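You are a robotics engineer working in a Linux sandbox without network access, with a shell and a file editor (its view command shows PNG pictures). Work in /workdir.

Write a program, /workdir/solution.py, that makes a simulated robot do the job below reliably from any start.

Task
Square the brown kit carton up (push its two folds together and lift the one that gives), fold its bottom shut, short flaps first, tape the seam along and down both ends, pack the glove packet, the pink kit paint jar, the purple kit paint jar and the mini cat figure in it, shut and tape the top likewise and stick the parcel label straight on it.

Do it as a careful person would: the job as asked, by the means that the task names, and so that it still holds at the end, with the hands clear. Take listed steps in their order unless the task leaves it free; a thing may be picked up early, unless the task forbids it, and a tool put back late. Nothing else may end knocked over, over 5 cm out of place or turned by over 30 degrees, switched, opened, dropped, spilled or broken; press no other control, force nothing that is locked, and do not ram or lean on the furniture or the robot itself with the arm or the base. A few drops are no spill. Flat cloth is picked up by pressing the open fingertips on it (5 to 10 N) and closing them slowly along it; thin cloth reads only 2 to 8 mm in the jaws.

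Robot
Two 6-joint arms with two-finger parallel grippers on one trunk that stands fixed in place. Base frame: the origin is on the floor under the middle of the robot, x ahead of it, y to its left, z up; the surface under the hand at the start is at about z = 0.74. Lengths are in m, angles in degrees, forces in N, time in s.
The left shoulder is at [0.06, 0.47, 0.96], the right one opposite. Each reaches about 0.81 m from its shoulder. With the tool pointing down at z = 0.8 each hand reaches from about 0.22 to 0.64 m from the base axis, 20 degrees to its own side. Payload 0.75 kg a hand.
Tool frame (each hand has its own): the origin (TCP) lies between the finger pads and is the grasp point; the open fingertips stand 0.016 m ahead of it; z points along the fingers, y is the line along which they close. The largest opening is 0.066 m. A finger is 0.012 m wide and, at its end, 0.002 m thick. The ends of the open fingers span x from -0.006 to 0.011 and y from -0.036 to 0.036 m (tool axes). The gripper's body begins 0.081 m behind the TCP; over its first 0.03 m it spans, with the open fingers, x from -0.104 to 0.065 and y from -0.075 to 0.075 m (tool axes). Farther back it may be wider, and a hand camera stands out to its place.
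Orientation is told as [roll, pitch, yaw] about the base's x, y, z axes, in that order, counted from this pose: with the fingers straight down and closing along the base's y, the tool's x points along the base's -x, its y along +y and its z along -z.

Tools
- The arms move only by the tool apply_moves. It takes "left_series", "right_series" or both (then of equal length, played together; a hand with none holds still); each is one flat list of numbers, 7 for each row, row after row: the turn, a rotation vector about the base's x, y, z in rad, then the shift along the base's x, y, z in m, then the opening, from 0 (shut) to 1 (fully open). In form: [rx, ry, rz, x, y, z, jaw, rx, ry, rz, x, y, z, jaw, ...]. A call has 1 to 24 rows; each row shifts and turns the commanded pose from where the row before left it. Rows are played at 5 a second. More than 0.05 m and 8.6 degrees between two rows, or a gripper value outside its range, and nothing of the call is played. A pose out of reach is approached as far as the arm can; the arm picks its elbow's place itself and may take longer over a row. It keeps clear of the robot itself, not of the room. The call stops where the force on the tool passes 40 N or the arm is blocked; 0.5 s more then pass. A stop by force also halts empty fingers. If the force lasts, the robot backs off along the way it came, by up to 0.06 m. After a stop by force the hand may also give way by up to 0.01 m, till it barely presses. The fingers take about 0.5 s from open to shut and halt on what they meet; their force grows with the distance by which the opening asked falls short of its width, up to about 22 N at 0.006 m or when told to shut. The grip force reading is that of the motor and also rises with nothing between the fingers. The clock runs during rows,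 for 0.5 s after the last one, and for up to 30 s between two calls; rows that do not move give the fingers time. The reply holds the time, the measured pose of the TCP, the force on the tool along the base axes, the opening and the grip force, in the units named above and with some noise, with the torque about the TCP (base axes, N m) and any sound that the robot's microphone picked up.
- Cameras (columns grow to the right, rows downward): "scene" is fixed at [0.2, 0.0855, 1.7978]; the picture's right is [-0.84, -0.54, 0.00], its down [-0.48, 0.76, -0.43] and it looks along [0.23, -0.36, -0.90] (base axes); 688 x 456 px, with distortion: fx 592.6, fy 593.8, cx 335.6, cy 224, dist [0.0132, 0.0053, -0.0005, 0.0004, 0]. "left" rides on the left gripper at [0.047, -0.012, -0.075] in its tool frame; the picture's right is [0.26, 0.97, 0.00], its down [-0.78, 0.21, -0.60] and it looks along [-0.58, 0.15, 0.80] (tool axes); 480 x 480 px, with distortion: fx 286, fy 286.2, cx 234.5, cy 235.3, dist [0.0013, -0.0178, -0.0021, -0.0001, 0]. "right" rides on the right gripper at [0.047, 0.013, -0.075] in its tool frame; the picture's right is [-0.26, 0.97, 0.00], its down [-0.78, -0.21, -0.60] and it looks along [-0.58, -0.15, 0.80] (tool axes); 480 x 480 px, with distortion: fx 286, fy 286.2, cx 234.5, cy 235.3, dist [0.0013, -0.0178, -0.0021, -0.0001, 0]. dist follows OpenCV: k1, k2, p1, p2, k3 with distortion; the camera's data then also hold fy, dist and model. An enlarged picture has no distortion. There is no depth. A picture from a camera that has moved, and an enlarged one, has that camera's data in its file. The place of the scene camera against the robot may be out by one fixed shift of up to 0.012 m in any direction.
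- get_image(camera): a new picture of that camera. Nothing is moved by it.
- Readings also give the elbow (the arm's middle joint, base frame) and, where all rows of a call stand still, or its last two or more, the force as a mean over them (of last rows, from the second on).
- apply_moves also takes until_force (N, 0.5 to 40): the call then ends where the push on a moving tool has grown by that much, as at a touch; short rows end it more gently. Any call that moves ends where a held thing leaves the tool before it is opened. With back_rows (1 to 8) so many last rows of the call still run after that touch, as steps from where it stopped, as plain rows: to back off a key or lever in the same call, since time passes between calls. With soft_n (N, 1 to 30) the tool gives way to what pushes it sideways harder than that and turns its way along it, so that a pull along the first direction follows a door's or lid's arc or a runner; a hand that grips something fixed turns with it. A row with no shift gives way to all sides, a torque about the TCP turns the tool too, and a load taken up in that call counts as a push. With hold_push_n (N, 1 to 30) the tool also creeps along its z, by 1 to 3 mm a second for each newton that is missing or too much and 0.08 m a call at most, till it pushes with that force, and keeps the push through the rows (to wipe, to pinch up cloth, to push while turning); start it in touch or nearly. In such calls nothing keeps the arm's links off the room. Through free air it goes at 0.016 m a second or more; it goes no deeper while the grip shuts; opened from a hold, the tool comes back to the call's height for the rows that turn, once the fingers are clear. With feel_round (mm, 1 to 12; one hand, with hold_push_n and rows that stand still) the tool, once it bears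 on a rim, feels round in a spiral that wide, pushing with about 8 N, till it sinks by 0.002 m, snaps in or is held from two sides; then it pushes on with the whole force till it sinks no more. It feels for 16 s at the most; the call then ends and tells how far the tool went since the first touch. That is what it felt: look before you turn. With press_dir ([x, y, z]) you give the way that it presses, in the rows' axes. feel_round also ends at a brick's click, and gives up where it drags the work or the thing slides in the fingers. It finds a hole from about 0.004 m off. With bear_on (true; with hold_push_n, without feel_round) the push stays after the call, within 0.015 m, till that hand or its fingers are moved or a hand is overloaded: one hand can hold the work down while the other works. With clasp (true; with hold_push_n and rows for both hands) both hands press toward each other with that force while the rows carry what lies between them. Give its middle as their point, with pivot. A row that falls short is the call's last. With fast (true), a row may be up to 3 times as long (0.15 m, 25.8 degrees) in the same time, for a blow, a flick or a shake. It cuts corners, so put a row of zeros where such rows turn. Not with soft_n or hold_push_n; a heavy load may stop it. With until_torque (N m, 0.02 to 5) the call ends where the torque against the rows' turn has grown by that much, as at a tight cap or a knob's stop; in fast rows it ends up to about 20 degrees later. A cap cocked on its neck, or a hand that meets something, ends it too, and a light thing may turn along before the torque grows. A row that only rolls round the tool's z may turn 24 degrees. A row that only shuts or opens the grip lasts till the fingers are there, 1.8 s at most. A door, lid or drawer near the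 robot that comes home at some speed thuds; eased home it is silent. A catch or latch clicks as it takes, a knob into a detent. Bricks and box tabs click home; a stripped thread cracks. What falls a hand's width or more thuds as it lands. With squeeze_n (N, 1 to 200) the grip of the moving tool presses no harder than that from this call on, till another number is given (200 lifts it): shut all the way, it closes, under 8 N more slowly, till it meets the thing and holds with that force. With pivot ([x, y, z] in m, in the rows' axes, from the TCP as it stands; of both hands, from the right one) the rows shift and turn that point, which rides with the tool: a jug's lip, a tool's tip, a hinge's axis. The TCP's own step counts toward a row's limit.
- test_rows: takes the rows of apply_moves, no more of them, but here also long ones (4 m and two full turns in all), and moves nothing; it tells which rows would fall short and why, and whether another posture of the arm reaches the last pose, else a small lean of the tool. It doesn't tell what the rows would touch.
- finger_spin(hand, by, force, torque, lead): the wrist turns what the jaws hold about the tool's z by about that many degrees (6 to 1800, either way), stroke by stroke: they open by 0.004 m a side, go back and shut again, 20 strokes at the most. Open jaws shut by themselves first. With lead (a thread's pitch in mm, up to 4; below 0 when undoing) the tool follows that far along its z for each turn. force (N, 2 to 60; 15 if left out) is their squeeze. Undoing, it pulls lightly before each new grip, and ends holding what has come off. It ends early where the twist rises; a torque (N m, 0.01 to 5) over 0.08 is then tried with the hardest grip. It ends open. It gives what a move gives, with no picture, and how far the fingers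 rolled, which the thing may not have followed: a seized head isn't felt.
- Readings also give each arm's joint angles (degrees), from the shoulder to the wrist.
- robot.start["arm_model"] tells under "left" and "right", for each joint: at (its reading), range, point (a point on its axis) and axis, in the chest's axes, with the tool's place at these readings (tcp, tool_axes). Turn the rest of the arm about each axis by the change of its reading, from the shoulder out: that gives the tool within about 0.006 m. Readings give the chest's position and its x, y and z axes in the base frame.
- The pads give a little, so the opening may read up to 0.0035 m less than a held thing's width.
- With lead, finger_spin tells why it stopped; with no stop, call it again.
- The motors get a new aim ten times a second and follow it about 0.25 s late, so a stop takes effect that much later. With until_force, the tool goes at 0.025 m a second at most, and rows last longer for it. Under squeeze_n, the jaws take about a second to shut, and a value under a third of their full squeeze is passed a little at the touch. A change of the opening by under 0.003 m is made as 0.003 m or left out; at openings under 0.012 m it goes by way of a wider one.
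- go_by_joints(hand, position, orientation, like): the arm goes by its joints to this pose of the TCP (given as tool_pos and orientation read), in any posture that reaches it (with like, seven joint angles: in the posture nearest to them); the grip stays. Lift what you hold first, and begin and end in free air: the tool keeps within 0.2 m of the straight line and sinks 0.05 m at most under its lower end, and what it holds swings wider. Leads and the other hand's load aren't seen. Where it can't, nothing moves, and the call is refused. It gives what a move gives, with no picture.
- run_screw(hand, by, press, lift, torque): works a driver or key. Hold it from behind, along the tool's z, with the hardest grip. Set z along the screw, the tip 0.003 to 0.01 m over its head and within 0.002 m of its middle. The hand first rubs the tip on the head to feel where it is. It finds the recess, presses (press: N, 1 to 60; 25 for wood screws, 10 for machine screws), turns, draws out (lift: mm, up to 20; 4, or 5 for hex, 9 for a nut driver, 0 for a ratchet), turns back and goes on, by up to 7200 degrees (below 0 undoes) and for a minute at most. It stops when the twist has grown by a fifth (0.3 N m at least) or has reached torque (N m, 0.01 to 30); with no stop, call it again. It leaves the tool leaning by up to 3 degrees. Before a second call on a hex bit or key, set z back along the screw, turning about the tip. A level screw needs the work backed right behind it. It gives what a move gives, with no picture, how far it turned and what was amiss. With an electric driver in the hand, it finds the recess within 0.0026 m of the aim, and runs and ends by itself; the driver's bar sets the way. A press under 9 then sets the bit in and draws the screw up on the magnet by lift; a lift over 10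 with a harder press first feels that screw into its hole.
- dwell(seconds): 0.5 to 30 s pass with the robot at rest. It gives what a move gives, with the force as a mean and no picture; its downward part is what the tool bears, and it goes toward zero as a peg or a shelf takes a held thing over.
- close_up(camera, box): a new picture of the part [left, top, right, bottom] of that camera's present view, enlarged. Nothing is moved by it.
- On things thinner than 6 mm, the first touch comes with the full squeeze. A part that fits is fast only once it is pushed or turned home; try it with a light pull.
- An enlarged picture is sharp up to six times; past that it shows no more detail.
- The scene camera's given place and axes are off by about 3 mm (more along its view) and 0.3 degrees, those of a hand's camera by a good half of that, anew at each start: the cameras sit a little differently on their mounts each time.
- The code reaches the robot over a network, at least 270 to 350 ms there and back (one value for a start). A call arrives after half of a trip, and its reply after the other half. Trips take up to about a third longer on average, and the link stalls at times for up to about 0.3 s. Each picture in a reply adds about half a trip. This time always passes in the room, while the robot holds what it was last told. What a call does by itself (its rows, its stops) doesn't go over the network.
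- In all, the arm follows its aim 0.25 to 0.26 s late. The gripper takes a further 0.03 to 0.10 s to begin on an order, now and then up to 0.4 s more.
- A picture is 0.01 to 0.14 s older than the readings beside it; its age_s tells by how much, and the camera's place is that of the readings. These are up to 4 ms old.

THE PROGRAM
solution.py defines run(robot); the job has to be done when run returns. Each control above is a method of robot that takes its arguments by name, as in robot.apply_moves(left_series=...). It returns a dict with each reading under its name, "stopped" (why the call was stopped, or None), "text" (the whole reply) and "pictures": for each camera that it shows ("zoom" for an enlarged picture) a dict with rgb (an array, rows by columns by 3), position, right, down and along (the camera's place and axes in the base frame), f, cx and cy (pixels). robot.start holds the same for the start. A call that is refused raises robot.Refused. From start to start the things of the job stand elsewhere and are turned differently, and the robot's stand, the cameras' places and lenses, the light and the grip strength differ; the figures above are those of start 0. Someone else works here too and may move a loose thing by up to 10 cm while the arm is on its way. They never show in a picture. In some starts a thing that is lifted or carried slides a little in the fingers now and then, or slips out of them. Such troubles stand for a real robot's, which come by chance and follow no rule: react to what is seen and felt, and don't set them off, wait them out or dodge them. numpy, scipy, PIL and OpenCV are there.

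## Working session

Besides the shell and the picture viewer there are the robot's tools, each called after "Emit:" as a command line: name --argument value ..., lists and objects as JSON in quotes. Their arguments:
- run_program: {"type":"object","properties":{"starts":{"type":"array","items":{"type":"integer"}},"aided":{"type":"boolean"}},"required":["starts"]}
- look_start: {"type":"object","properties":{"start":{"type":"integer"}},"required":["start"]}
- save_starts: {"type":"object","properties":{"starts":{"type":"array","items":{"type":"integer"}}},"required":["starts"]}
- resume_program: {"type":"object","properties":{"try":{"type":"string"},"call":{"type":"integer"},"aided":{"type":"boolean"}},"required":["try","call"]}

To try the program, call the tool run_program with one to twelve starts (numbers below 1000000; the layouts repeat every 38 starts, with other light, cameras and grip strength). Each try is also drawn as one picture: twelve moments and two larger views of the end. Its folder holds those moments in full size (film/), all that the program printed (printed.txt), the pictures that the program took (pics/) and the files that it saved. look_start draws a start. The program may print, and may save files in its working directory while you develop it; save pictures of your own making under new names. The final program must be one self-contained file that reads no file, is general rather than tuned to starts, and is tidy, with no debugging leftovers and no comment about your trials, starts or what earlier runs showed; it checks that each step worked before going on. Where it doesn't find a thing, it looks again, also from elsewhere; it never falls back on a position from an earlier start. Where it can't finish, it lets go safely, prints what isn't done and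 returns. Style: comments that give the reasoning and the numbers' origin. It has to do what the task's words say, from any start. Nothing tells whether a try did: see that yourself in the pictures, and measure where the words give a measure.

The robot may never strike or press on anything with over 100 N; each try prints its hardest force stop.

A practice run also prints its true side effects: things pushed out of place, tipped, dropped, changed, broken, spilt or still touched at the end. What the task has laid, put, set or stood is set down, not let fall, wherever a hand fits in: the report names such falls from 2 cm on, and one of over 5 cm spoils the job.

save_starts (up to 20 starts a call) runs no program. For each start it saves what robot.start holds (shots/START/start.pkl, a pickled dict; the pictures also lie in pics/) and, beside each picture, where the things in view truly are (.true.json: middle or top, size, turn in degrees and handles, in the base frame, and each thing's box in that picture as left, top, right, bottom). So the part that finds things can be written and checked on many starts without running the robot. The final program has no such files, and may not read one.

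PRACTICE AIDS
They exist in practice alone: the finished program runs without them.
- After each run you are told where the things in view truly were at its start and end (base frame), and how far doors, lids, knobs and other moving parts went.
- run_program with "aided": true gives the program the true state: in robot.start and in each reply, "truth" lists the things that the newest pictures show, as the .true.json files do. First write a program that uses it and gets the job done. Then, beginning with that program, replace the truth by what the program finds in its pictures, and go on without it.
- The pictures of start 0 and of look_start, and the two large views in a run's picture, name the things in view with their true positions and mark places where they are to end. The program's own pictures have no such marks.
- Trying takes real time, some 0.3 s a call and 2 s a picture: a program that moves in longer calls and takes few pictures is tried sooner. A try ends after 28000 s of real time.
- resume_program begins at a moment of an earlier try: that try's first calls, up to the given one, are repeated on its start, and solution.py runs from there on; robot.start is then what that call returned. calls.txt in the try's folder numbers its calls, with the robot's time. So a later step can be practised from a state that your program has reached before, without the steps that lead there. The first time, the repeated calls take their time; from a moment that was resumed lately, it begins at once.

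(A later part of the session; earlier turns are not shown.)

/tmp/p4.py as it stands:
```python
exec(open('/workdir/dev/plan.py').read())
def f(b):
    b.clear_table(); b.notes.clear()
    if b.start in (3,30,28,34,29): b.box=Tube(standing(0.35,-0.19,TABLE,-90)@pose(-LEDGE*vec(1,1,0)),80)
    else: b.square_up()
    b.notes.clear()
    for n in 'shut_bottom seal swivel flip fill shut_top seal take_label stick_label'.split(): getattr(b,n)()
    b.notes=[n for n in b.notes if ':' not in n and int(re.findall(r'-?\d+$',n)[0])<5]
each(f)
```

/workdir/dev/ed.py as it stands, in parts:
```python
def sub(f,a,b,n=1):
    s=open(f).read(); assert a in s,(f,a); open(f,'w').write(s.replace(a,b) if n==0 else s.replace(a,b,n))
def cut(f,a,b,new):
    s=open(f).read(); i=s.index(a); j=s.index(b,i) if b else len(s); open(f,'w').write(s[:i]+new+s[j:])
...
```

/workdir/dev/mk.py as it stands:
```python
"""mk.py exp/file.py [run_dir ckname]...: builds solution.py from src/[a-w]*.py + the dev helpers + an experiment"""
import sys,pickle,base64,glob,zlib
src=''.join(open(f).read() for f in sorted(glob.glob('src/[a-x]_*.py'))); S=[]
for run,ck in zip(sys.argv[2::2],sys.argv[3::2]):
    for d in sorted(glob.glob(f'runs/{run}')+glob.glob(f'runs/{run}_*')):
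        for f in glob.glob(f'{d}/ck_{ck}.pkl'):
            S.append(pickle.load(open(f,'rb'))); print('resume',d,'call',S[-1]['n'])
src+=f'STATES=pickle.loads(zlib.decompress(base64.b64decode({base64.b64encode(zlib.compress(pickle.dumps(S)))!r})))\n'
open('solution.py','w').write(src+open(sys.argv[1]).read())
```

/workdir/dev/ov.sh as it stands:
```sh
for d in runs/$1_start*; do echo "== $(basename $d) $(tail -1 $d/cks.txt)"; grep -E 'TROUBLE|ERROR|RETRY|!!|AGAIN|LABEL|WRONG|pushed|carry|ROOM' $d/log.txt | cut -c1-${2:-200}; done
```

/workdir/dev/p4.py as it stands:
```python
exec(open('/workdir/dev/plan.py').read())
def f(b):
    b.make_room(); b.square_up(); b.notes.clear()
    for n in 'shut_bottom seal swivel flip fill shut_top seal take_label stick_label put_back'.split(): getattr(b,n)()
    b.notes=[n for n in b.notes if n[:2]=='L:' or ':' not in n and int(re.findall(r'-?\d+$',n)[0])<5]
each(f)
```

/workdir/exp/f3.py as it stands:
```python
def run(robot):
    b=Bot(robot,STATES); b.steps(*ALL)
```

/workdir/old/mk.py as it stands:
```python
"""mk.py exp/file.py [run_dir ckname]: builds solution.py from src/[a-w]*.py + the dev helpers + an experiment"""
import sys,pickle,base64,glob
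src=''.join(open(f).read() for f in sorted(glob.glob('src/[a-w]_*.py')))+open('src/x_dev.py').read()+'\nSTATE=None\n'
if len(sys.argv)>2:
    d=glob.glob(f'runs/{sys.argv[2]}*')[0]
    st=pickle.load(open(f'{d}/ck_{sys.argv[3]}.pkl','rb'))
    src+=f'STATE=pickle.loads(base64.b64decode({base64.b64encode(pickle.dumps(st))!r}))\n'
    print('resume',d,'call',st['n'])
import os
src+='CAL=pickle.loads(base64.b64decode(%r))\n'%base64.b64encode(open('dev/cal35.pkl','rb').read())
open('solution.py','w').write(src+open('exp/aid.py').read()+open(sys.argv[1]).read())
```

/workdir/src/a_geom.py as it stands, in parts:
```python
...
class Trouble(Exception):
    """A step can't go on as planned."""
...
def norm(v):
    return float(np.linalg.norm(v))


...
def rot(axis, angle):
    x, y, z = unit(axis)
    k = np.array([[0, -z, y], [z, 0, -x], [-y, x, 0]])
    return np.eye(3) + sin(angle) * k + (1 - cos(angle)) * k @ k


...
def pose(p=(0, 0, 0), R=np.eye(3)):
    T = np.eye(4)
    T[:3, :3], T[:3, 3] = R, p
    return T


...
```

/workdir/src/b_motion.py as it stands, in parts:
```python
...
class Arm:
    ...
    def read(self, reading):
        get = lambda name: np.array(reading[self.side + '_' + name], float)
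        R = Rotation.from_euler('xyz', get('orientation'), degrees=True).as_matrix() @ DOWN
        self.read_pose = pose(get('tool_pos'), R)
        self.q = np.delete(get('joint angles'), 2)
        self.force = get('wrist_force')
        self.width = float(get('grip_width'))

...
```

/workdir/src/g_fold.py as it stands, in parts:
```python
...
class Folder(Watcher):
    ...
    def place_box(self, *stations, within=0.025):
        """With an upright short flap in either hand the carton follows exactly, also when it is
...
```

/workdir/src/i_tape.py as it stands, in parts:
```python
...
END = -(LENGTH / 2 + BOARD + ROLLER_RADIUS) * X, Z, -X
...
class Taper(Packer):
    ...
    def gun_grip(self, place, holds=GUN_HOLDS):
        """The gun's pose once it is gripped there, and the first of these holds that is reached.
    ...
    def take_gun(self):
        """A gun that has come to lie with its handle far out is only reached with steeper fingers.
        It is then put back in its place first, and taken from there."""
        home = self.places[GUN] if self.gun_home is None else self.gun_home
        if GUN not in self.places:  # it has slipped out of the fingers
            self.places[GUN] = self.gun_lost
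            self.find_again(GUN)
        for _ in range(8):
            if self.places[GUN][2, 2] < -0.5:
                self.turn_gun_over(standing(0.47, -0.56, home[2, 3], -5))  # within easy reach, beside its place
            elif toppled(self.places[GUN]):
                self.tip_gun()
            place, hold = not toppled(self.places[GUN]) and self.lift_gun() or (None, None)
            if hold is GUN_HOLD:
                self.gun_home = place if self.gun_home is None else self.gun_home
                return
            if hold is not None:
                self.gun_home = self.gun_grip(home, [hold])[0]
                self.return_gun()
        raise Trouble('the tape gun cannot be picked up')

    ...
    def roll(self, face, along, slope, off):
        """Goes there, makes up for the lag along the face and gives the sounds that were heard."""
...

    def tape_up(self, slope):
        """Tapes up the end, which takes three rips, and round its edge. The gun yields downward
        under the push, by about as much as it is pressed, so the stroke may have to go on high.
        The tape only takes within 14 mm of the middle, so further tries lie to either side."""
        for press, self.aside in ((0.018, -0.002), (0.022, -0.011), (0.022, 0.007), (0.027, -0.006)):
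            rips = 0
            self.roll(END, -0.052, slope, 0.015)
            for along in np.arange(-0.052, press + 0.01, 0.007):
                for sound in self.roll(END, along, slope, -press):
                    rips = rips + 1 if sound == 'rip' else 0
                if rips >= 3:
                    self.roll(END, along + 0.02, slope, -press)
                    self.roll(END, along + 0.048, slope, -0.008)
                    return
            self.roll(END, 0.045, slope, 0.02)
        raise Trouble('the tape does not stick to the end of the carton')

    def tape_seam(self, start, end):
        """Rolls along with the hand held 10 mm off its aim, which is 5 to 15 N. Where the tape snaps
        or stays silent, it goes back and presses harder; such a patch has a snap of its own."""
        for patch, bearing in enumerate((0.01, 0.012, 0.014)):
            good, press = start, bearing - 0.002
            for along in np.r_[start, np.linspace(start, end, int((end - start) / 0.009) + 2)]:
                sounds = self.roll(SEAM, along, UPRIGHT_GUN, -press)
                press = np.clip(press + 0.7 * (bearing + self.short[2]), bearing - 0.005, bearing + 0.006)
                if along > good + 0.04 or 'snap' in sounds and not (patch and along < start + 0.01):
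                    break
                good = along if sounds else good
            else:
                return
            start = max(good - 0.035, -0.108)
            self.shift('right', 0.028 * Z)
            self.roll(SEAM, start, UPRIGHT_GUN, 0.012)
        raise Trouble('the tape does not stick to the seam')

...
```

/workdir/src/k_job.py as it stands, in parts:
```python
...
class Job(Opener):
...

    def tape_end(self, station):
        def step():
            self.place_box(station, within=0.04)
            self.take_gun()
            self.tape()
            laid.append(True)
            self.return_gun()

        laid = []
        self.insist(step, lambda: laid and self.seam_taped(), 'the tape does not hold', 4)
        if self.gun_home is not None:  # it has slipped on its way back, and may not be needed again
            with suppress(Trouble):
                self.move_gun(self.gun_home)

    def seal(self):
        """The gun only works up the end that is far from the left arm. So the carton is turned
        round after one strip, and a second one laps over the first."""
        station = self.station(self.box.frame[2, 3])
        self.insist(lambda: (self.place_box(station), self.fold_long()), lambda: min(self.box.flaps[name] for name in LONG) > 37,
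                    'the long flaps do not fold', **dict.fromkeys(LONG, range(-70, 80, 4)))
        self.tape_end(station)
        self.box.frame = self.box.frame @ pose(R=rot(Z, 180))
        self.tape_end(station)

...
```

```bash
cd /workdir && cat > /tmp/e.py <<'E'
exec(open('dev/ed.py').read())
cut(I,'''    def tape_up(self, slope):''','''    def tape_seam(''','''    def tape_up(self, slope):
        """Tapes up the end, which takes three rips, and round its edge. The push is at its greatest
        once the gun begins to pry the jaws apart; pressed beyond that, it only sinks and twists in them.
        The tape takes within 14 mm of the middle, so further tries lie to either side."""
        width = self.right.width
        for most, self.aside in ((0.018, -0.002), (0.022, -0.011), (0.022, 0.007), (0.027, -0.006)):
            press, rips = 0.012, 0
            self.roll(END, -0.052, slope, 0.015)
            if self.right.width > width + 0.0006:  # it stays twisted, and has to be gripped anew
                break
            for along in np.r_[-0.052, -0.052, np.arange(-0.052, 0.035, 0.007)]:
                for sound in self.roll(END, along, slope, -press):
                    rips = rips + 1 if sound == 'rip' else 0
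                if rips >= 3:
                    self.roll(END, along + 0.02, slope, -press)
                    self.roll(END, along + 0.048, slope, -0.008)
                    return
                if self.right.width < width + 0.0003:
                    press = min(press + 0.003, most)
            self.roll(END, 0.045, slope, 0.02)
        raise Trouble('the tape does not stick to the end of the carton')

''')
sub(I,'''                self.gun_home = place if self.gun_home is None else self.gun_home
                return''','''                if self.gun_home is None:  # the small errors of putting it down must not add up
                    self.gun_home = self.gun_grip(home, [hold])[0] if norm((place - home)[:2, 3]) < 0.03 else place
                return''')
sub(K,'''    def tape_end(self, station):
        def step():
            self.place_box(station, within=0.04)''','''    def tape_end(self, station, within):
        def step():
            self.place_box(station, within=within)''')
sub(K,'''        self.tape_end(station)
        self.box.frame = self.box.frame @ pose(R=rot(Z, 180))
        self.tape_end(station)''','''        self.tape_end(station, 0.04)  # it is hard to slide exactly while its flaps stand ajar
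        self.box.frame = self.box.frame @ pose(R=rot(Z, 180))
        self.tape_end(station, 0.02)''')
E
python3 /tmp/e.py && sed -n '/def tape_up/,/def tape_seam/p' src/i_tape.py; cat dev/ed.py; sed -n '/^class Dry/,$p' dev/plan.py | head -70
```

```text
    def tape_up(self, slope):
        """Tapes up the end, which takes three rips, and round its edge. The push is at its greatest
        once the gun begins to pry the jaws apart; pressed beyond that, it only sinks and twists in them.
        The tape takes within 14 mm of the middle, so further tries lie to either side."""
        width = self.right.width
        for most, self.aside in ((0.018, -0.002), (0.022, -0.011), (0.022, 0.007), (0.027, -0.006)):
            press, rips = 0.012, 0
            self.roll(END, -0.052, slope, 0.015)
            if self.right.width > width + 0.0006:  # it stays twisted, and has to be gripped anew
                break
            for along in np.r_[-0.052, -0.052, np.arange(-0.052, 0.035, 0.007)]:
                for sound in self.roll(END, along, slope, -press):
                    rips = rips + 1 if sound == 'rip' else 0
                if rips >= 3:
                    self.roll(END, along + 0.02, slope, -press)
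                    self.roll(END, along + 0.048, slope, -0.008)
                    return
                if self.right.width < width + 0.0003:
                    press = min(press + 0.003, most)
            self.roll(END, 0.045, slope, 0.02)
        raise Trouble('the tape does not stick to the end of the carton')

    def tape_seam(self, start, end):
def sub(f,a,b,n=1):
    s=open(f).read(); assert a in s,(f,a); open(f,'w').write(s.replace(a,b) if n==0 else s.replace(a,b,n))
def cut(f,a,b,new):
    s=open(f).read(); i=s.index(a); j=s.index(b,i) if b else len(s); open(f,'w').write(s[:i]+new+s[j:])
A,B,C,D,E,F,G,H,I,J,K,X_='src/a_geom.py src/b_motion.py src/c_vision.py src/d_carton.py src/e_eyes.py src/f_sight.py src/g_fold.py src/h_pack.py src/i_tape.py src/j_open.py src/k_job.py src/x_dev.py'.split()
class Dry(TOPCLASS):
    def __init__(s,start):
        F=Fake(start); st=pickle.load(open(f'/workdir/shots/{start}/start.pkl','rb')); R=copy.copy(F.start)
        s.mk=None; F.start=st; TOPCLASS.__init__(s,F)
        for h in HANDS: s.arms[h].read(F.rd); s.arms[h].restart()
        d=DB[start]; s.places=dict(d['places']); s.box=Tube(d['flat']); s.front,s.left_edge=d['edges'] or (0.25,0.42)
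        s.places.setdefault(LEAFLET,standing(0.68,-0.25,TABLE,0)); s.places.setdefault(GUN,standing(0.52,-0.64,0.769,5)); s.notes=[]; s.start=start
    def ck(s,n): pass
    def lower(s,sides,*a,**k): return s.arms[list(sides)[0]].tcp[2,3]-0.006
    def pin_ledge(s,w,h): K=s.box.frame; TOPCLASS.pin_ledge(s,w,h); s.box.frame=K; return 0
    def roll(s,face,along,slope,off):
        TOPCLASS.roll(s,face,along,slope,off); return ['rip'] if off<0 else []
    def check_label(s): pass
    def aim_label(s): s.notes.append(f'L:{s.label_hold}')
    def sight_gun(s): return 1
    def match(s,*a,**k): return 0,None
    def look_down(s,*a): pass
    def seam_taped(s): return True
    def feel_table(s,*a): TOPCLASS.feel_table(s,*a); return 0
    def check_place(s,side,name): return np.eye(4)
    def report(s,t): raise
    def unbend(s,st,fl,*a):
        TOPCLASS.unbend(s,st,fl,*a)
    def check_pinch(s,side): pass
    def find_box(s,*a,**k): s.go_home(*HANDS); return True
    def find_again(s,name): raise Trouble('find again '+name)
    def rate(s,*a,**k): s.found=TOPCLASS.rate(s,*a,**k); return s.found
    def best(s,side,make,*a,**k):
        o=TOPCLASS.best(s,side,make,*a,**k); s.rate(side,[make(*o)],*a[1:4]); s.notes.append(f"{sys._getframe(1).f_code.co_name[:6]}.{side[0]}{s.found[0]*1e3:.0f}"); s.way=o; return o
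    def pick(s,side,name,T):
        s.robot.hold=SIZES[name][1]; s.notes.append(f"{side[0]}:{name[:3]}{np.degrees(np.arccos(min(1,-T[2,2]))):.0f}"); return TOPCLASS.pick(s,side,name,T)
    def take_gun(s): s.robot.hold=0.022; TOPCLASS.take_gun(s)
    def return_gun(s): TOPCLASS.return_gun(s); s.robot.hold=0.002
    def release(s,*a): s.robot.hold=0.002; return TOPCLASS.release(s,*a)
def each(f,starts=None):
    from multiprocessing import Pool
    global _f; _f=f
    with Pool(2) as p:
        for line in p.imap(_one,starts or [int(a) for a in sys.argv[1:]] or range(38)): print(line,flush=True)
def _one(start):
    b=Dry(start); t0=time.time()
    try: r=_f(b) or ''
    except Trouble as e: r=f'TROUBLE {e} in '+'>'.join(f.name for f in traceback.extract_tb(e.__traceback__)[2:])
    return f"{start} {' '.join(b.notes)} {r} [{b.robot.n} calls {b.robot.rows} rows {time.time()-t0:.0f}s]"
def why(b,side,path,boxes,width=0.0):
    arm=b.arms[side]; out=[]
    for T in path:
        q=arm.joints_for(T)
        if q is None: out.append('ik'); continue
        R=b.room(side,[],width); pts=at(T,R.points); g=[gap(pts,[x]) for x in boxes]; k=int(np.argmin(g))
        w=R.points[np.argmin([gap(p[None],[boxes[k]]) for p in pts])]
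        out.append(f"s{slack(side,q)*1e3:.0f} a{R.clearance(q)*1e3:.0f} g{g[k]*1e3:.0f}#{k-len(boxes)}{mm(w)} q{r3(q,0)}")
    return '\n   '.join(out)
def from_ck(run,name):
    b=Dry(int(run.split('start')[1])%38); st=thaw(pickle.load(open(f'/workdir/runs/{run}/ck_{name}.pkl','rb')))
    for k in ('box','places','front','left_edge','homes'): setattr(b,k,st[k])
    for h in HANDS:
        a=b.arms[h]; s=st['arms'][h]; a.zero,a.base=s.zero,s.base; b.robot.put(h,fk(h,s.aim)); b.robot.rd[h+'_grip_width']=s.width; a.read(b.robot.rd); a.restart(); a.jaw=s.jaw
    return b
```

```bash
cd /workdir && OMP_NUM_THREADS=1 python3 dev/p4.py 6 16 2>&1 | cut -c1-200 | tail; python3 dev/mk.py exp/f3.py
```

```text
6 L:(-1, -20)  [652 calls 3097 rows 29s]
16 L:(-1, -20)  [694 calls 3404 rows 23s]
```

Emit:
run_program --starts '[234,237,220,244,245,246,247,248,249,250,251,252]' --aided true

```text
start 234: the program ran to its end; ended at 2991 s after 1386 calls; force stops 1, the hardest at 40 N; side effects: none; picture: runs/128_start234/film.png
truly, at the start (base frame, m): brown kit carton middle [0.396, -0.014, 0.742], turned -108.0 degrees; glove packet middle [0.352, 0.351, 0.753], turned 67.0 degrees; brown kit carton inside top [0.354, -0.001, 0.818], turned -108.0 degrees; kit paint jar middle [0.338, 0.231, 0.765], turned 96.0 degrees; kit paint jar middle [0.474, 0.252, 0.765], turned -142.0 degrees; mini cat figure middle [0.442, 0.175, 0.778], turned -100.0 degrees; parcel label middle [0.602, 0.171, 0.815], turned -111.0 degrees; brown kit carton back wall middle [0.351, -0.157, 0.751], turned to 178.0 degrees (shut 90.0, open 0.0); brown kit carton back bottom flap middle [0.266, -0.13, 0.751], turned to 0.0 degrees (shut 90.0, open 0.0); brown kit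 carton left wall middle [0.407, 0.019, 0.748], turned to 2.0 degrees (shut 90.0, open 0.0); brown kit carton front bottom flap middle [0.311, 0.013, 0.742], turned to 0.0 degrees (shut 90.0, open 0.0); brown kit carton left bottom flap middle [0.326, 0.045, 0.748], turned to 0.0 degrees (shut 90.0, open 0.0); brown kit carton back top flap middle [0.435, -0.184, 0.751], turned to 0.0 degrees (shut 90.0, open 0.0); brown kit carton front top flap middle [0.481, -0.041, 0.742], turned to 0.0 degrees (shut 90.0, open 0.0); brown kit carton left top flap middle [0.488, -0.006, 0.748], turned to 0.0 degrees (shut 90.0, open 0.0); label feeder middle [0.627, 0.162, 0.777], turned -111.0 degrees
truly, at the end (base frame, m): brown kit carton middle [0.29, -0.157, 0.792], turned 118.0 degrees; glove packet middle [0.322, -0.082, 0.76], turned -153.0 degrees; kit paint jar middle [0.318, -0.151, 0.768], turned 86.0 degrees; mini cat figure middle [0.364, -0.123, 0.782], turned 124.0 degrees; parcel label middle [0.602, 0.171, 0.815], turned -111.0 degrees; brown kit carton left top flap middle [0.39, -0.183, 0.838], turned to 91.9 degrees (shut 90.0, open 0.0); brown kit carton left wall middle [0.409, -0.216, 0.792], turned to 87.5 degrees (shut 90.0, open 0.0); brown kit carton front top flap middle [0.323, -0.139, 0.843], turned to 90.3 degrees (shut 90.0, open 0.0); red tape gun middle [0.46, -0.523, 0.769], turned 14.0 degrees; brown kit carton back top flap middle [0.388, -0.096, 0.843], turned to 90.3 degrees (shut 90.0, open 0.0); brown kit carton right top flap middle [0.322, -0.052, 0.839], turned to 90.4 degrees (shut 90.0, open 0.0); brown kit carton back wall middle [0.422, -0.078, 0.792], turned to 92.5 degrees (shut 90.0, open 0.0); brown kit carton back bottom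 flap middle [0.388, -0.096, 0.742], turned to 90.0 degrees (shut 90.0, open 0.0); label feeder middle [0.627, 0.162, 0.777], turned -111.0 degrees
truly, parts that move: brown kit carton back wall turns from 90 (shut) to 0 (open) degrees: 178 at the start, 45 to 178 on the way, 92.5 at the end; brown kit carton back bottom flap turns from 90 (shut) to 0 (open) degrees: 0 at the start, -7 to 90.4 on the way, 90 at the end; brown kit carton left wall turns from 90 (shut) to 0 (open) degrees: 2 at the start, 2 to 135 on the way, 87.5 at the end; brown kit carton front bottom flap turns from 90 (shut) to 0 (open) degrees: 0 at the start, -0.6 to 90.5 on the way, 90 at the end; brown kit carton left bottom flap turns from 90 (shut) to 0 (open) degrees: 0 at the start, -0.1 to 156.9 on the way, 89.9 at the end; brown kit carton back top flap turns from 90 (shut) to 0 (open) degrees: 0 at the start, -98.8 to 90.4 on the way, 90.3 at the end; brown kit carton front top flap turns from 90 (shut) to 0 (open) degrees: 0 at the start, -104.4 to 90.4 on the way, 90.3 at the end; brown kit carton left top flap turns from 90 (shut) to 0 (open) degrees: 0 at the start, -1.9 to 153.7 on the way, 91.9 at the end

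start 237: the program ran to its end; ended at 1187 s after 582 calls; force stops 1, the hardest at 42 N; side effects: none; picture: runs/128_start237/film.png
truly, at the start (base frame, m): brown kit carton middle [0.443, -0.163, 0.742], turned -105.0 degrees; glove packet middle [0.293, 0.053, 0.753], turned -111.0 degrees; brown kit carton inside top [0.4, -0.151, 0.818], turned -105.0 degrees; kit paint jar middle [0.363, 0.148, 0.765], turned 179.0 degrees; kit paint jar middle [0.454, 0.163, 0.765], turned -75.0 degrees; mini cat figure middle [0.407, 0.045, 0.778], turned 51.0 degrees; parcel label middle [0.558, 0.132, 0.815], turned -62.0 degrees; label feeder middle [0.581, 0.144, 0.777], turned -62.0 degrees; brown kit carton left bottom flap middle [0.37, -0.107, 0.748], turned to 0.0 degrees (shut 90.0, open 0.0); brown kit carton front bottom flap middle [0.357, -0.14, 0.742], turned to 0.0 degrees (shut 90.0, open 0.0); brown kit carton back bottom flap middle [0.318, -0.285, 0.751], turned to 0.0 degrees (shut 90.0, open 0.0); brown kit carton left wall middle [0.452, -0.129, 0.748], turned to 2.0 degrees (shut 90.0, open 0.0); brown kit carton right bottom flap middle [0.313, -0.32, 0.744], turned to -0.0 degrees (shut 90.0, open 0.0); brown kit carton back wall middle [0.404, -0.308, 0.751], turned to 178.0 degrees (shut 90.0, open 0.0); brown kit carton left top flap middle [0.534, -0.151, 0.748], turned to 0.0 degrees (shut 90.0, open 0.0); brown kit carton right wall middle [0.395, -0.342, 0.744], turned to 2.0 degrees (shut 90.0, open 0.0)
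truly, at the end (base frame, m): brown kit carton middle [0.291, -0.146, 0.866], turned -54.0 degrees; glove packet middle [0.515, 0.407, 0.753], turned 1.0 degrees; kit paint jar middle [0.409, 0.429, 0.765], turned -141.0 degrees; kit paint jar middle [0.323, 0.43, 0.765], turned -56.0 degrees; mini cat figure middle [0.348, 0.344, 0.778], turned -24.0 degrees; parcel label middle [0.558, 0.132, 0.815], turned -62.0 degrees; brown kit carton left wall middle [0.29, -0.013, 0.866], turned to 87.4 degrees (shut 90.0, open 0.0); brown kit carton left bottom flap middle [0.311, -0.045, 0.913], turned to 89.6 degrees (shut 90.0, open 0.0); brown kit carton back bottom flap middle [0.394, -0.079, 0.94], turned to 53.3 degrees (shut 90.0, open 0.0); brown kit carton back wall middle [0.419, -0.061, 0.866], turned to 92.6 degrees (shut 90.0, open 0.0); brown kit carton front bottom flap middle [0.316, -0.128, 0.94], turned to 53.3 degrees (shut 90.0, open 0.0); label feeder middle [0.581, 0.144, 0.777], turned -62.0 degrees
truly, parts that move: brown kit carton left bottom flap turns from 90 (shut) to 0 (open) degrees: 0 at the start, -1.1 to 148.2 on the way, 89.6 at the end; brown kit carton front bottom flap turns from 90 (shut) to 0 (open) degrees: 0 at the start, -0.5 to 90.4 on the way, 53.3 at the end; brown kit carton back bottom flap turns from 90 (shut) to 0 (open) degrees: 0 at the start, -7.5 to 90.4 on the way, 53.3 at the end; brown kit carton left wall turns from 90 (shut) to 0 (open) degrees: 2 at the start, 2 to 135 on the way, 87.4 at the end; brown kit carton right bottom flap turns from 90 (shut) to 0 (open) degrees: -0 at the start, -0 to 153.7 on the way, 92.6 at the end; brown kit carton back wall turns from 90 (shut) to 0 (open) degrees: 178 at the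 start, 45 to 178 on the way, 92.6 at the end; brown kit carton left top flap turns from 90 (shut) to 0 (open) degrees: 0 at the start, -0.1 to 0 on the way, -0.1 at the end; brown kit carton right wall turns from 90 (shut) to 0 (open) degrees: 2 at the start, 2 to 135 on the way, 87.4 at the end

start 220: the program ran to its end; ended at 512 s after 213 calls; force stops 0; side effects: none; picture: runs/128_start220/film.png
truly, at the start (base frame, m): brown kit carton middle [0.443, -0.301, 0.742], turned -104.0 degrees; glove packet middle [0.321, 0.128, 0.753], turned -11.0 degrees; brown kit carton inside top [0.4, -0.29, 0.818], turned -104.0 degrees; kit paint jar middle [0.33, -0.113, 0.765], turned -42.0 degrees; kit paint jar middle [0.531, 0.176, 0.765], turned -106.0 degrees; mini cat figure middle [0.515, -0.133, 0.778], turned -91.0 degrees; parcel label middle [0.474, 0.006, 0.815], turned -58.0 degrees; brown kit carton back wall middle [0.405, -0.446, 0.751], turned to 178.0 degrees (shut 90.0, open 0.0); brown kit carton back bottom flap middle [0.319, -0.424, 0.751], turned to 0.0 degrees (shut 90.0, open 0.0); brown kit carton front bottom flap middle [0.357, -0.278, 0.742], turned to 0.0 degrees (shut 90.0, open 0.0); brown kit carton left bottom flap middle [0.369, -0.245, 0.748], turned to 0.0 degrees (shut 90.0, open 0.0); brown kit carton left wall middle [0.452, -0.267, 0.748], turned to 2.0 degrees (shut 90.0, open 0.0); brown kit carton right bottom flap middle [0.314, -0.459, 0.744], turned to -0.0 degrees (shut 90.0, open 0.0); brown kit carton right wall middle [0.397, -0.48, 0.744], turned to 2.0 degrees (shut 90.0, open 0.0); brown kit carton back top flap middle [0.491, -0.468, 0.751], turned to 0.0 degrees (shut 90.0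, open 0.0); brown kit carton front top flap middle [0.529, -0.323, 0.742], turned to 0.0 degrees (shut 90.0, open 0.0)
truly, at the end (base frame, m): brown kit carton middle [0.443, -0.301, 0.742], turned -104.0 degrees; glove packet middle [0.343, 0.302, 0.753], turned -30.0 degrees; brown kit carton inside top [0.4, -0.29, 0.818], turned -104.0 degrees; kit paint jar middle [0.448, 0.331, 0.765], turned 98.0 degrees; kit paint jar middle [0.531, 0.176, 0.765], turned -106.0 degrees; mini cat figure middle [0.518, 0.283, 0.778], turned 1.0 degrees; parcel label middle [0.474, 0.006, 0.815], turned -58.0 degrees; label feeder middle [0.496, 0.02, 0.777], turned -58.0 degrees
truly, parts that move: brown kit carton back wall turns from 90 (shut) to 0 (open) degrees: 178 at the start, 178 to 178 on the way, 178 at the end; brown kit carton back bottom flap turns from 90 (shut) to 0 (open) degrees: 0 at the start, 0 to 0 on the way, 0 at the end; brown kit carton front bottom flap turns from 90 (shut) to 0 (open) degrees: 0 at the start, 0 to 0 on the way, 0 at the end; brown kit carton left bottom flap turns from 90 (shut) to 0 (open) degrees: 0 at the start, 0 to 0 on the way, 0 at the end; brown kit carton left wall turns from 90 (shut) to 0 (open) degrees: 2 at the start, 2 to 2 on the way, 2 at the end; brown kit carton right bottom flap turns from 90 (shut) to 0 (open) degrees: -0 at the start, -0 to -0 on the way, -0 at the end; brown kit carton right wall turns from 90 (shut) to 0 (open) degrees: 2 at the start, 2 to 2 on the way, 2 at the end; brown kit carton back top flap turns from 90 (shut) to 0 (open) degrees: 0 at the start, 0 to 0 on the way, 0 at the end

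start 244: the program ran to its end; ended at 2226 s after 1092 calls; force stops 1, the hardest at 40 N; side effects: none; picture: runs/128_start244/film.png
truly, at the start (base frame, m): brown kit carton middle [0.385, -0.13, 0.742], turned -118.0 degrees; glove packet middle [0.338, 0.055, 0.753], turned 16.0 degrees; brown kit carton inside top [0.345, -0.109, 0.818], turned -118.0 degrees; kit paint jar middle [0.302, 0.169, 0.765], turned -1.0 degrees; kit paint jar middle [0.552, -0.043, 0.765], turned -31.0 degrees; mini cat figure middle [0.303, 0.273, 0.778], turned 119.0 degrees; parcel label middle [0.413, 0.189, 0.815], turned -82.0 degrees; label feeder middle [0.439, 0.192, 0.777], turned -82.0 degrees; brown kit carton back wall middle [0.316, -0.263, 0.751], turned to 178.0 degrees (shut 90.0, open 0.0); brown kit carton back bottom flap middle [0.237, -0.222, 0.751], turned to 0.0 degrees (shut 90.0, open 0.0); brown kit carton front bottom flap middle [0.306, -0.089, 0.742], turned to 0.0 degrees (shut 90.0, open 0.0); brown kit carton left wall middle [0.401, -0.099, 0.748], turned to 2.0 degrees (shut 90.0, open 0.0); brown kit carton left bottom flap middle [0.326, -0.06, 0.748], turned to 0.0 degrees (shut 90.0, open 0.0); brown kit carton back top flap middle [0.394, -0.304, 0.751], turned to 0.0 degrees (shut 90.0, open 0.0); brown kit carton front top flap middle [0.464, -0.171, 0.742], turned to 0.0 degrees (shut 90.0, open 0.0); brown kit carton left top flap middle [0.477, -0.138, 0.748], turned to 0.0 degrees (shut 90.0, open 0.0)
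truly, at the end (base frame, m): brown kit carton middle [0.306, -0.167, 0.792], turned 124.0 degrees; mini cat figure middle [0.367, -0.124, 0.782], turned -57.0 degrees; parcel label middle [0.396, -0.1, 0.845], turned -146.0 degrees; label feeder middle [0.439, 0.192, 0.777], turned -82.0 degrees; red tape gun middle [0.427, -0.517, 0.769], turned 28.0 degrees; brown kit carton left top flap middle [0.408, -0.183, 0.837], turned to 93.6 degrees (shut 90.0, open 0.0); brown kit carton front top flap middle [0.338, -0.145, 0.843], turned to 90.3 degrees (shut 90.0, open 0.0); brown kit carton left wall middle [0.43, -0.214, 0.792], turned to 87.4 degrees (shut 90.0, open 0.0); brown kit carton right wall middle [0.306, -0.028, 0.792], turned to 87.4 degrees (shut 90.0, open 0.0); brown kit carton right top flap middle [0.328, -0.059, 0.839], turned to 90.2 degrees (shut 90.0, open 0.0); brown kit carton back top flap middle [0.398, -0.097, 0.843], turned to 90.3 degrees (shut 90.0, open 0.0); brown kit carton back wall middle [0.43, -0.076, 0.792], turned to 92.6 degrees (shut 90.0, open 0.0)
truly, parts that move: brown kit carton back wall turns from 90 (shut) to 0 (open) degrees: 178 at the start, 45 to 178 on the way, 92.6 at the end; brown kit carton back bottom flap turns from 90 (shut) to 0 (open) degrees: 0 at the start, -11 to 90.4 on the way, 90 at the end; brown kit carton front bottom flap turns from 90 (shut) to 0 (open) degrees: 0 at the start, -0.8 to 90.4 on the way, 90 at the end; brown kit carton left wall turns from 90 (shut) to 0 (open) degrees: 2 at the start, 2 to 135 on the way, 87.4 at the end; brown kit carton left bottom flap turns from 90 (shut) to 0 (open) degrees: 0 at the start, -0.2 to 148.9 on the way, 89.7 at the end; brown kit carton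 back top flap turns from 90 (shut) to 0 (open) degrees: 0 at the start, -99.9 to 90.4 on the way, 90.3 at the end; brown kit carton front top flap turns from 90 (shut) to 0 (open) degrees: 0 at the start, -100.4 to 90.4 on the way, 90.3 at the end; brown kit carton left top flap turns from 90 (shut) to 0 (open) degrees: 0 at the start, -0.8 to 155.1 on the way, 93.6 at the end

start 245: the simulator could not run this start; take another

start 246: the program ran to its end; ended at 1507 s after 731 calls; force stops 0; side effects: none; picture: runs/128_start246/film.png
truly, at the start (base frame, m): brown kit carton middle [0.472, -0.206, 0.742], turned -78.0 degrees; glove packet middle [0.349, 0.324, 0.753], turned -36.0 degrees; brown kit carton inside top [0.428, -0.215, 0.818], turned -78.0 degrees; kit paint jar middle [0.342, 0.198, 0.765], turned 164.0 degrees; kit paint jar middle [0.354, -0.02, 0.765], turned 60.0 degrees; mini cat figure middle [0.475, 0.011, 0.778], turned 127.0 degrees; parcel label middle [0.574, 0.145, 0.815], turned -88.0 degrees; label feeder middle [0.6, 0.146, 0.777], turned -88.0 degrees; brown kit carton left bottom flap middle [0.381, -0.189, 0.748], turned to 0.0 degrees (shut 90.0, open 0.0); brown kit carton left wall middle [0.464, -0.172, 0.748], turned to 2.0 degrees (shut 90.0, open 0.0); brown kit carton front bottom flap middle [0.385, -0.225, 0.742], turned to 0.1 degrees (shut 90.0, open 0.0); brown kit carton left top flap middle [0.547, -0.154, 0.748], turned to 0.0 degrees (shut 90.0, open 0.0); brown kit carton front top flap middle [0.559, -0.187, 0.742], turned to 0.0 degrees (shut 90.0, open 0.0); brown kit carton back bottom flap middle [0.416, -0.371, 0.751], turned to 0.0 degrees (shut 90.0,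 open 0.0)
truly, at the end (base frame, m): brown kit carton middle [0.404, -0.082, 0.792], turned -54.0 degrees; glove packet middle [0.383, -0.157, 0.76], turned 36.0 degrees; kit paint jar middle [0.378, -0.093, 0.769], turned 152.0 degrees; kit paint jar middle [0.299, -0.152, 0.769], turned -150.0 degrees; mini cat figure middle [0.339, -0.125, 0.782], turned 132.0 degrees; parcel label middle [0.574, 0.145, 0.815], turned -88.0 degrees; brown kit carton back top flap middle [0.258, -0.197, 0.863], turned to -58.8 degrees (shut 90.0, open 0.0); brown kit carton right top flap middle [0.41, -0.219, 0.877], turned to 1.0 degrees (shut 90.0, open 0.0); brown kit carton right wall middle [0.41, -0.22, 0.792], turned to 87.5 degrees (shut 90.0, open 0.0); brown kit carton back wall middle [0.284, -0.178, 0.792], turned to 92.5 degrees (shut 90.0, open 0.0); brown kit carton left top flap middle [0.277, -0.04, 0.877], turned to 0.1 degrees (shut 90.0, open 0.0); red tape gun middle [0.473, -0.529, 0.769], turned 1.0 degrees; brown kit carton right bottom flap middle [0.386, -0.19, 0.746], turned to 89.8 degrees (shut 90.0, open 0.0); brown kit carton left wall middle [0.277, -0.04, 0.792], turned to 87.5 degrees (shut 90.0, open 0.0); brown kit carton back bottom flap middle [0.315, -0.155, 0.742], turned to 90.1 degrees (shut 90.0, open 0.0); brown kit carton front top flap middle [0.427, -0.065, 0.869], turned to -47.7 degrees (shut 90.0, open 0.0)
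truly, parts that move: brown kit carton left bottom flap turns from 90 (shut) to 0 (open) degrees: 0 at the start, 0 to 150.5 on the way, 89.8 at the end; brown kit carton left wall turns from 90 (shut) to 0 (open) degrees: 2 at the start, 2 to 135 on the way, 87.5 at the end; brown kit carton front bottom flap turns from 90 (shut) to 0 (open) degrees: 0.1 at the start, -1.1 to 90.4 on the way, 90.1 at the end; brown kit carton left top flap turns from 90 (shut) to 0 (open) degrees: 0 at the start, -1.3 to 0.5 on the way, 0.1 at the end; brown kit carton front top flap turns from 90 (shut) to 0 (open) degrees: 0 at the start, -101.3 to 6.7 on the way, -47.7 at the end; brown kit carton back bottom flap turns from 90 (shut) to 0 (open) degrees: 0 at the start, -6.8 to 90.4 on the way, 90.1 at the end; brown kit carton back wall turns from 90 (shut) to 0 (open) degrees: 178 at the start, 45 to 178 on the way, 92.5 at the end; brown kit carton back top flap turns from 90 (shut) to 0 (open) degrees: 0 at the start, -99.8 to 4.1 on the way, -58.8 at the end

start 247: the program ran to its end; ended at 2718 s after 1265 calls; force stops 0; side effects: none; picture: runs/128_start247/film.png
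truly, at the start (base frame, m): brown kit carton middle [0.474, -0.205, 0.742], turned -90.0 degrees; glove packet middle [0.335, 0.062, 0.753], turned 143.0 degrees; brown kit carton inside top [0.429, -0.205, 0.818], turned -90.0 degrees; kit paint jar middle [0.561, -0.038, 0.765], turned -10.0 degrees; kit paint jar middle [0.43, 0.113, 0.765], turned -25.0 degrees; mini cat figure middle [0.547, 0.196, 0.778], turned 175.0 degrees; parcel label middle [0.594, 0.095, 0.815], turned -90.0 degrees; brown kit carton left bottom flap middle [0.389, -0.17, 0.748], turned to 0.0 degrees (shut 90.0, open 0.0); brown kit carton front bottom flap middle [0.385, -0.205, 0.742], turned to 0.0 degrees (shut 90.0, open 0.0); brown kit carton left wall middle [0.474, -0.17, 0.748], turned to 2.0 degrees (shut 90.0, open 0.0); brown kit carton back bottom flap middle [0.385, -0.355, 0.751], turned to 0.0 degrees (shut 90.0, open 0.0); brown kit carton left top flap middle [0.559, -0.17, 0.748], turned to 0.0 degrees (shut 90.0, open 0.0); brown kit carton back wall middle [0.474, -0.355, 0.751], turned to 178.0 degrees (shut 90.0, open 0.0); brown kit carton front top flap middle [0.563, -0.205, 0.742], turned to 0.0 degrees (shut 90.0, open 0.0); brown kit carton back top flap middle [0.563, -0.355, 0.751], turned to 0.0 degrees (shut 90.0, open 0.0)
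truly, at the end (base frame, m): brown kit carton middle [0.308, -0.162, 0.792], turned 126.0 degrees; mini cat figure middle [0.368, -0.119, 0.782], turned -56.0 degrees; parcel label middle [0.391, -0.1, 0.846], turned -144.0 degrees; brown kit carton left top flap middle [0.411, -0.175, 0.838], turned to 91.2 degrees (shut 90.0, open 0.0); brown kit carton front top flap middle [0.339, -0.14, 0.843], turned to 90.3 degrees (shut 90.0, open 0.0); brown kit carton left wall middle [0.435, -0.204, 0.792], turned to 87.6 degrees (shut 90.0, open 0.0); brown kit carton right wall middle [0.302, -0.024, 0.792], turned to 87.6 degrees (shut 90.0, open 0.0); brown kit carton right top flap middle [0.326, -0.054, 0.838], turned to 91.6 degrees (shut 90.0, open 0.0); brown kit carton back top flap middle [0.398, -0.089, 0.843], turned to 90.4 degrees (shut 90.0, open 0.0); red tape gun middle [0.488, -0.633, 0.769], turned 14.0 degrees; brown kit carton back wall middle [0.428, -0.066, 0.792], turned to 92.4 degrees (shut 90.0, open 0.0)
truly, parts that move: brown kit carton left bottom flap turns from 90 (shut) to 0 (open) degrees: 0 at the start, 0 to 154.5 on the way, 90.2 at the end; brown kit carton front bottom flap turns from 90 (shut) to 0 (open) degrees: 0 at the start, -1.1 to 90.5 on the way, 90 at the end; brown kit carton left wall turns from 90 (shut) to 0 (open) degrees: 2 at the start, 2 to 135 on the way, 87.6 at the end; brown kit carton back bottom flap turns from 90 (shut) to 0 (open) degrees: 0 at the start, -8.1 to 90.4 on the way, 90 at the end; brown kit carton left top flap turns from 90 (shut) to 0 (open) degrees: 0 at the start, -2.5 to 153.4 on the way, 91.2 at the end; brown kit carton back wall turns from 90 (shut) to 0 (open) degrees: 178 at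 the start, 45 to 178 on the way, 92.4 at the end; brown kit carton front top flap turns from 90 (shut) to 0 (open) degrees: 0 at the start, -103.4 to 90.4 on the way, 90.3 at the end; brown kit carton back top flap turns from 90 (shut) to 0 (open) degrees: 0 at the start, -99.4 to 90.4 on the way, 90.4 at the end

start 248: the simulator could not run this start; take another

start 249: the simulator could not run this start; take another

start 250: the simulator could not run this start; take another

start 251: the program ran to its end; ended at 2347 s after 1128 calls; force stops 0; side effects: none; picture: runs/128_start251/film.png
truly, at the start (base frame, m): brown kit carton middle [0.408, -0.199, 0.742], turned -91.0 degrees; glove packet middle [0.45, 0.05, 0.753], turned -91.0 degrees; brown kit carton inside top [0.363, -0.198, 0.818], turned -91.0 degrees; kit paint jar middle [0.438, 0.267, 0.765], turned -74.0 degrees; kit paint jar middle [0.354, 0.148, 0.765], turned 44.0 degrees; mini cat figure middle [0.478, 0.164, 0.778], turned -81.0 degrees; parcel label middle [0.602, 0.06, 0.815], turned -88.0 degrees; brown kit carton left bottom flap middle [0.324, -0.162, 0.748], turned to 0.0 degrees (shut 90.0, open 0.0); brown kit carton left wall middle [0.408, -0.164, 0.748], turned to 2.0 degrees (shut 90.0, open 0.0); brown kit carton front bottom flap middle [0.319, -0.198, 0.742], turned to 0.0 degrees (shut 90.0, open 0.0); brown kit carton back bottom flap middle [0.317, -0.347, 0.751], turned to 0.0 degrees (shut 90.0, open 0.0); brown kit carton left top flap middle [0.493, -0.165, 0.748], turned to 0.0 degrees (shut 90.0, open 0.0); brown kit carton back wall middle [0.406, -0.349, 0.751], turned to 178.0 degrees (shut 90.0, open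 0.0); brown kit carton front top flap middle [0.497, -0.2, 0.742], turned to 0.0 degrees (shut 90.0, open 0.0); brown kit carton back top flap middle [0.495, -0.35, 0.751], turned to 0.0 degrees (shut 90.0, open 0.0); red tape gun middle [0.498, -0.561, 0.769], turned 32.0 degrees
truly, at the end (base frame, m): brown kit carton middle [0.307, -0.162, 0.792], turned 126.0 degrees; mini cat figure middle [0.372, -0.121, 0.782], turned 121.0 degrees; parcel label middle [0.392, -0.096, 0.845], turned -143.0 degrees; brown kit carton left top flap middle [0.41, -0.175, 0.837], turned to 92.7 degrees (shut 90.0, open 0.0); brown kit carton front top flap middle [0.337, -0.139, 0.843], turned to 90.4 degrees (shut 90.0, open 0.0); brown kit carton left wall middle [0.434, -0.205, 0.792], turned to 88.6 degrees (shut 90.0, open 0.0); red tape gun middle [0.501, -0.559, 0.769], turned 36.0 degrees; brown kit carton right wall middle [0.301, -0.025, 0.792], turned to 88.6 degrees (shut 90.0, open 0.0); brown kit carton right top flap middle [0.324, -0.055, 0.839], turned to 90.8 degrees (shut 90.0, open 0.0); brown kit carton back top flap middle [0.397, -0.091, 0.843], turned to 90.3 degrees (shut 90.0, open 0.0); brown kit carton back wall middle [0.428, -0.068, 0.792], turned to 91.4 degrees (shut 90.0, open 0.0)
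truly, parts that move: brown kit carton left bottom flap turns from 90 (shut) to 0 (open) degrees: 0 at the start, 0 to 144.5 on the way, 89.7 at the end; brown kit carton left wall turns from 90 (shut) to 0 (open) degrees: 2 at the start, 2 to 135 on the way, 88.6 at the end; brown kit carton front bottom flap turns from 90 (shut) to 0 (open) degrees: 0 at the start, -1.6 to 90.6 on the way, 90 at the end; brown kit carton back bottom flap turns from 90 (shut) to 0 (open) degrees: 0 at the start, -9.7 to 90.4 on the way, 90 at the end; brown kit carton left top flap turns from 90 (shut) to 0 (open) degrees: 0 at the start, -2.6 to 154.9 on the way, 92.7 at the end; brown kit carton back wall turns from 90 (shut) to 0 (open) degrees: 178 at the start, 45 to 178 on the way, 91.4 at the end; brown kit carton front top flap turns from 90 (shut) to 0 (open) degrees: 0 at the start, -100.9 to 90.4 on the way, 90.4 at the end; brown kit carton back top flap turns from 90 (shut) to 0 (open) degrees: 0 at the start, -99.1 to 90.5 on the way, 90.3 at the end

start 252: the simulator could not run this start; take another
```

```bash
cd /workdir; sh dev/ov.sh 128 230; for d in runs/128_start*; do echo $d; grep -E "^[0-9]+ (tape |sight)" $d/log.txt | sed -E 's/ S .*\|/ |/' | cut -c1-130 | paste - - ; done
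```

```text
== 128_start220 survey 41 88
41 ROOM (0.19, 0)
119 AGAIN cat figure [310, -4, 778] [1, -1, 0]
119 carry left cat  False [532, 282, 778] lean 0
154 AGAIN label feeder [474, 9, 815] [0, 3, 0]
173 AGAIN label feeder [474, 9, 815] [0, 3, 0]
192 AGAIN label feeder [474, 9, 815] [0, 3, 0]
211 AGAIN label feeder [474, 9, 815] [0, 3, 0]
TROUBLE make_room Trouble('the label feeder cannot be pushed aside') make_room>push_feeder>push_feeder 
== 128_start234 shut_top 997 2232
120 AGAIN cat figure [447, 172, 778] [5, -3, -5]
471 RETRY Trying again, as the tape does not stick to the end of the carton. step>tape>tape>tape_up
525 RETRY Trying again, as the tape does not stick to the end of the carton. step>tape>tape>tape_up
785 AGAIN pink jar [265, 176, 765] [-1, -1]
785 carry left pink False [358, -23, 768] lean 8
907 AGAIN cat figure [446, 170, 778] [1, -4, -5]
907 carry left cat  False [311, -28, 781] lean 8
1204 RETRY Trying again, as the tape does not stick to the end of the carton. step>tape>tape>tape_up
1214 !!  row 1 (right ) at 40 N  seal>tape_end>insist>withdraw>return_gun>lower
1259 RETRY Trying again, as the tape does not stick to the end of the carton. step>tape>tape>tape_up
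1314 RETRY Trying again, as the tape does not stick to the end of the carton. step>tape>tape>tape_up
1370 RETRY Trying again, as the tape does not stick to the end of the carton. step>tape>tape>tape_up
TROUBLE seal_top Trouble('the tape does not hold') seal_top>seal>tape_end>insist 
== 128_start237 shut_bottom 277 608
152 !!  row 1 (right ) at 42 N  square_up>insist>feel_table>lower
375 RETRY Trying again, as the tape does not stick to the end of the carton. step>tape>tape>tape_up
433 RETRY Trying again, as the tape does not stick to the end of the carton. step>tape>tape>tape_up
489 RETRY Trying again, as the tape does not stick to the end of the carton. step>tape>tape>tape_up
564 RETRY Trying again, as the tape does not stick to the end of the carton. step>tape>tape>tape_up
TROUBLE seal_bottom Trouble('the tape does not hold') seal_bottom>seal>tape_end>insist 
== 128_start244 put_back 1092 2225
52 AGAIN cat figure [298, 271, 778] [-5, -2, 1]
555 !!  row 4 (left ) at 40 N  flip
677 AGAIN cat figure [297, 271, 778] [-1, -2, 1]
677 carry left cat  False [317, -33, 781] lean 8
792 RETRY Trying again, as the left hand has shut on something. <lambda>>fold_long>bend>travel>travel
1092 LABEL ([2, -35, 1], 0, 0)
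== 128_start245 survey 41 83
== 128_start246 fill 711 1455
59 AGAIN cat figure [472, 10, 778] [-1, -3, 8]
59 carry left cat  False [448, 390, 778] lean 16
630 carry left pink False [365, -27, 768] lean 8
677 AGAIN cat figure [451, 389, 778] [0, -4, -6]
677 carry left cat  False [318, -33, 781] lean 8
715 RETRY Trying again, as the left hand does not hold the flap. step>pinch>check_pinch
724 RETRY Trying again, as the left hand does not hold the flap. step>pinch>check_pinch
729 RETRY Trying again, as the left hand has no room. step>pinch>prefer>best>best
TROUBLE shut_top Trouble('a short top flap does not stay shut') shut_top>insist 
== 128_start247 put_back 1265 2717
120 AGAIN cat figure [546, 191, 778] [-1, -5, 5]
205 AGAIN pink jar [380, 134, 765] [0, -1]
205 carry left pink False [580, 378, 765] lean 0
874 AGAIN cat figure [546, 191, 778] [1, -3, 5]
874 carry left cat  False [327, -34, 781] lean 0
1265 LABEL ([-2, -27, 2], 0, 0)
== 128_start248 
== 128_start249 
== 128_start250 
== 128_start251 put_back 1128 2346
56 AGAIN cat figure [480, 160, 778] [0, -4, 6]
56 carry left cat  False [400, 390, 778] lean 0
757 AGAIN cat figure [400, 391, 778] [1, -3, 6]
757 carry left cat  False [332, -31, 781] lean 8
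1128 LABEL ([1, -31, 2], 1, 0)
== 128_start252 
runs/128_start220
runs/128_start234
326 sight droop 3.0 true 3.8	377 tape  F -38,-24,-10,10 | lat,rot [-8, -1] [-2, 2]
446 sight droop 7.5 true 3.1	471 tape  F
500 sight droop 8.0 true 0.2	525 tape  F
554 sight droop 7.8 true 5.4	607 tape  F -31,-24,-3,17 | lat,rot [4, -1] [10, 4]
1067 sight droop 3.0 true 2.6	1120 tape  F -52,-52 snap-31,-31,-17,4 | lat,rot [1, -1] [14, 5]
1179 sight droop 11.0 true 0.2	1204 tape  F
1235 sight droop 11.0 true 3.9	1259 tape  F
1290 sight droop 11.0 true 2.4	1314 tape  F
1343 sight droop 10.8 true 0.3	1370 tape  F
runs/128_start237
348 sight droop 3.0 true 4.0	375 tape  F -24,-17 F | lat,rot [-9, 4] [-7, 4]
408 sight droop 3.0 true 3.5	433 tape  F -3 F | lat,rot [-4, 4] [-4, 4]
464 sight droop 3.0 true 3.7	489 tape  F
538 sight droop 3.0 true 2.9	564 tape  F 25 F snap-52 | lat,rot [4, 4] [4, 4]
runs/128_start244
328 sight droop 7.5 true 6.4	382 tape  F -31,-24,-3,17 | lat,rot [-2, -1] [9, 3]
456 sight droop 5.2 true 4.4	508 tape  F -31,-17,4 | lat,rot [-4, -1] [5, 5]
853 sight droop 4.5 true 5.0	907 tape  F -52 snap-38,-38,-24,-3 | lat,rot [-5, 0] [7, 4]
995 sight droop 3.3 true 3.7	1047 tape  F -52 snap-31,-31,-24,-3 | lat,rot [-4, 0] [7, 5]
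runs/128_start245
runs/128_start246
328 sight droop 5.2 true 4.8	382 tape  F -31,-24,-3 | lat,rot [1, 0] [12, 3]
457 sight droop 5.5 true 4.3	508 tape  F -38,-24,-3 | lat,rot [-1, -1] [7, 3]
runs/128_start247
469 sight droop 1.5 true 3.6	522 tape  F -38,-31,-10 | lat,rot [-6, -1] [5, 2]
593 sight droop 1.0 true 3.1	647 tape  F -38,-24,-3 | lat,rot [-6, -1] [2, 3]
1042 sight droop 2.0 true 3.5	1089 tape  F -52,-52,-38 snap-18,-18,10 | lat,rot [-4, 0] [5, 6]
1161 sight droop 1.7 true 3.1	1215 tape  F -52 snap-38,-38,-24,-3 | lat,rot [-8, -1] [-2, 3]
runs/128_start248
runs/128_start249
runs/128_start250
runs/128_start251
362 sight droop 2.2 true 4.5	414 tape  F -38,-24,-3,17 | lat,rot [-4, -1] [1, 3]
482 sight droop 0.5 true 2.7	534 tape  F -31,-24,-3,17 | lat,rot [-3, -1] [2, 3]
908 sight droop 1.0 true 3.1	960 tape  F -52 snap-31,-31,-24,-3 | lat,rot [-5, -1] [4, 4]
1028 sight droop 1.5 true 3.2	1082 tape  F -52 snap-31,-31,-24,-3 | lat,rot [-7, -1] [2, 4]
runs/128_start252tail: cannot open 'runs/128_start248/cks.txt' for reading: No such file or directory
grep: runs/128_start248/log.txt: No such file or directory
tail: cannot open 'runs/128_start249/cks.txt' for reading: No such file or directory
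grep: runs/128_start249/log.txt: No such file or directory
tail: cannot open 'runs/128_start250/cks.txt' for reading: No such file or directory
grep: runs/128_start250/log.txt: No such file or directory
tail: cannot open 'runs/128_start252/cks.txt' for reading: No such file or directory
grep: runs/128_start252/log.txt: No such file or directory
grep: runs/128_start248/log.txt: No such file or directory
grep: runs/128_start249/log.txt: No such file or directory
grep: runs/128_start250/log.txt: No such file or directory
grep: runs/128_start252/log.txt: No such file or directory
```

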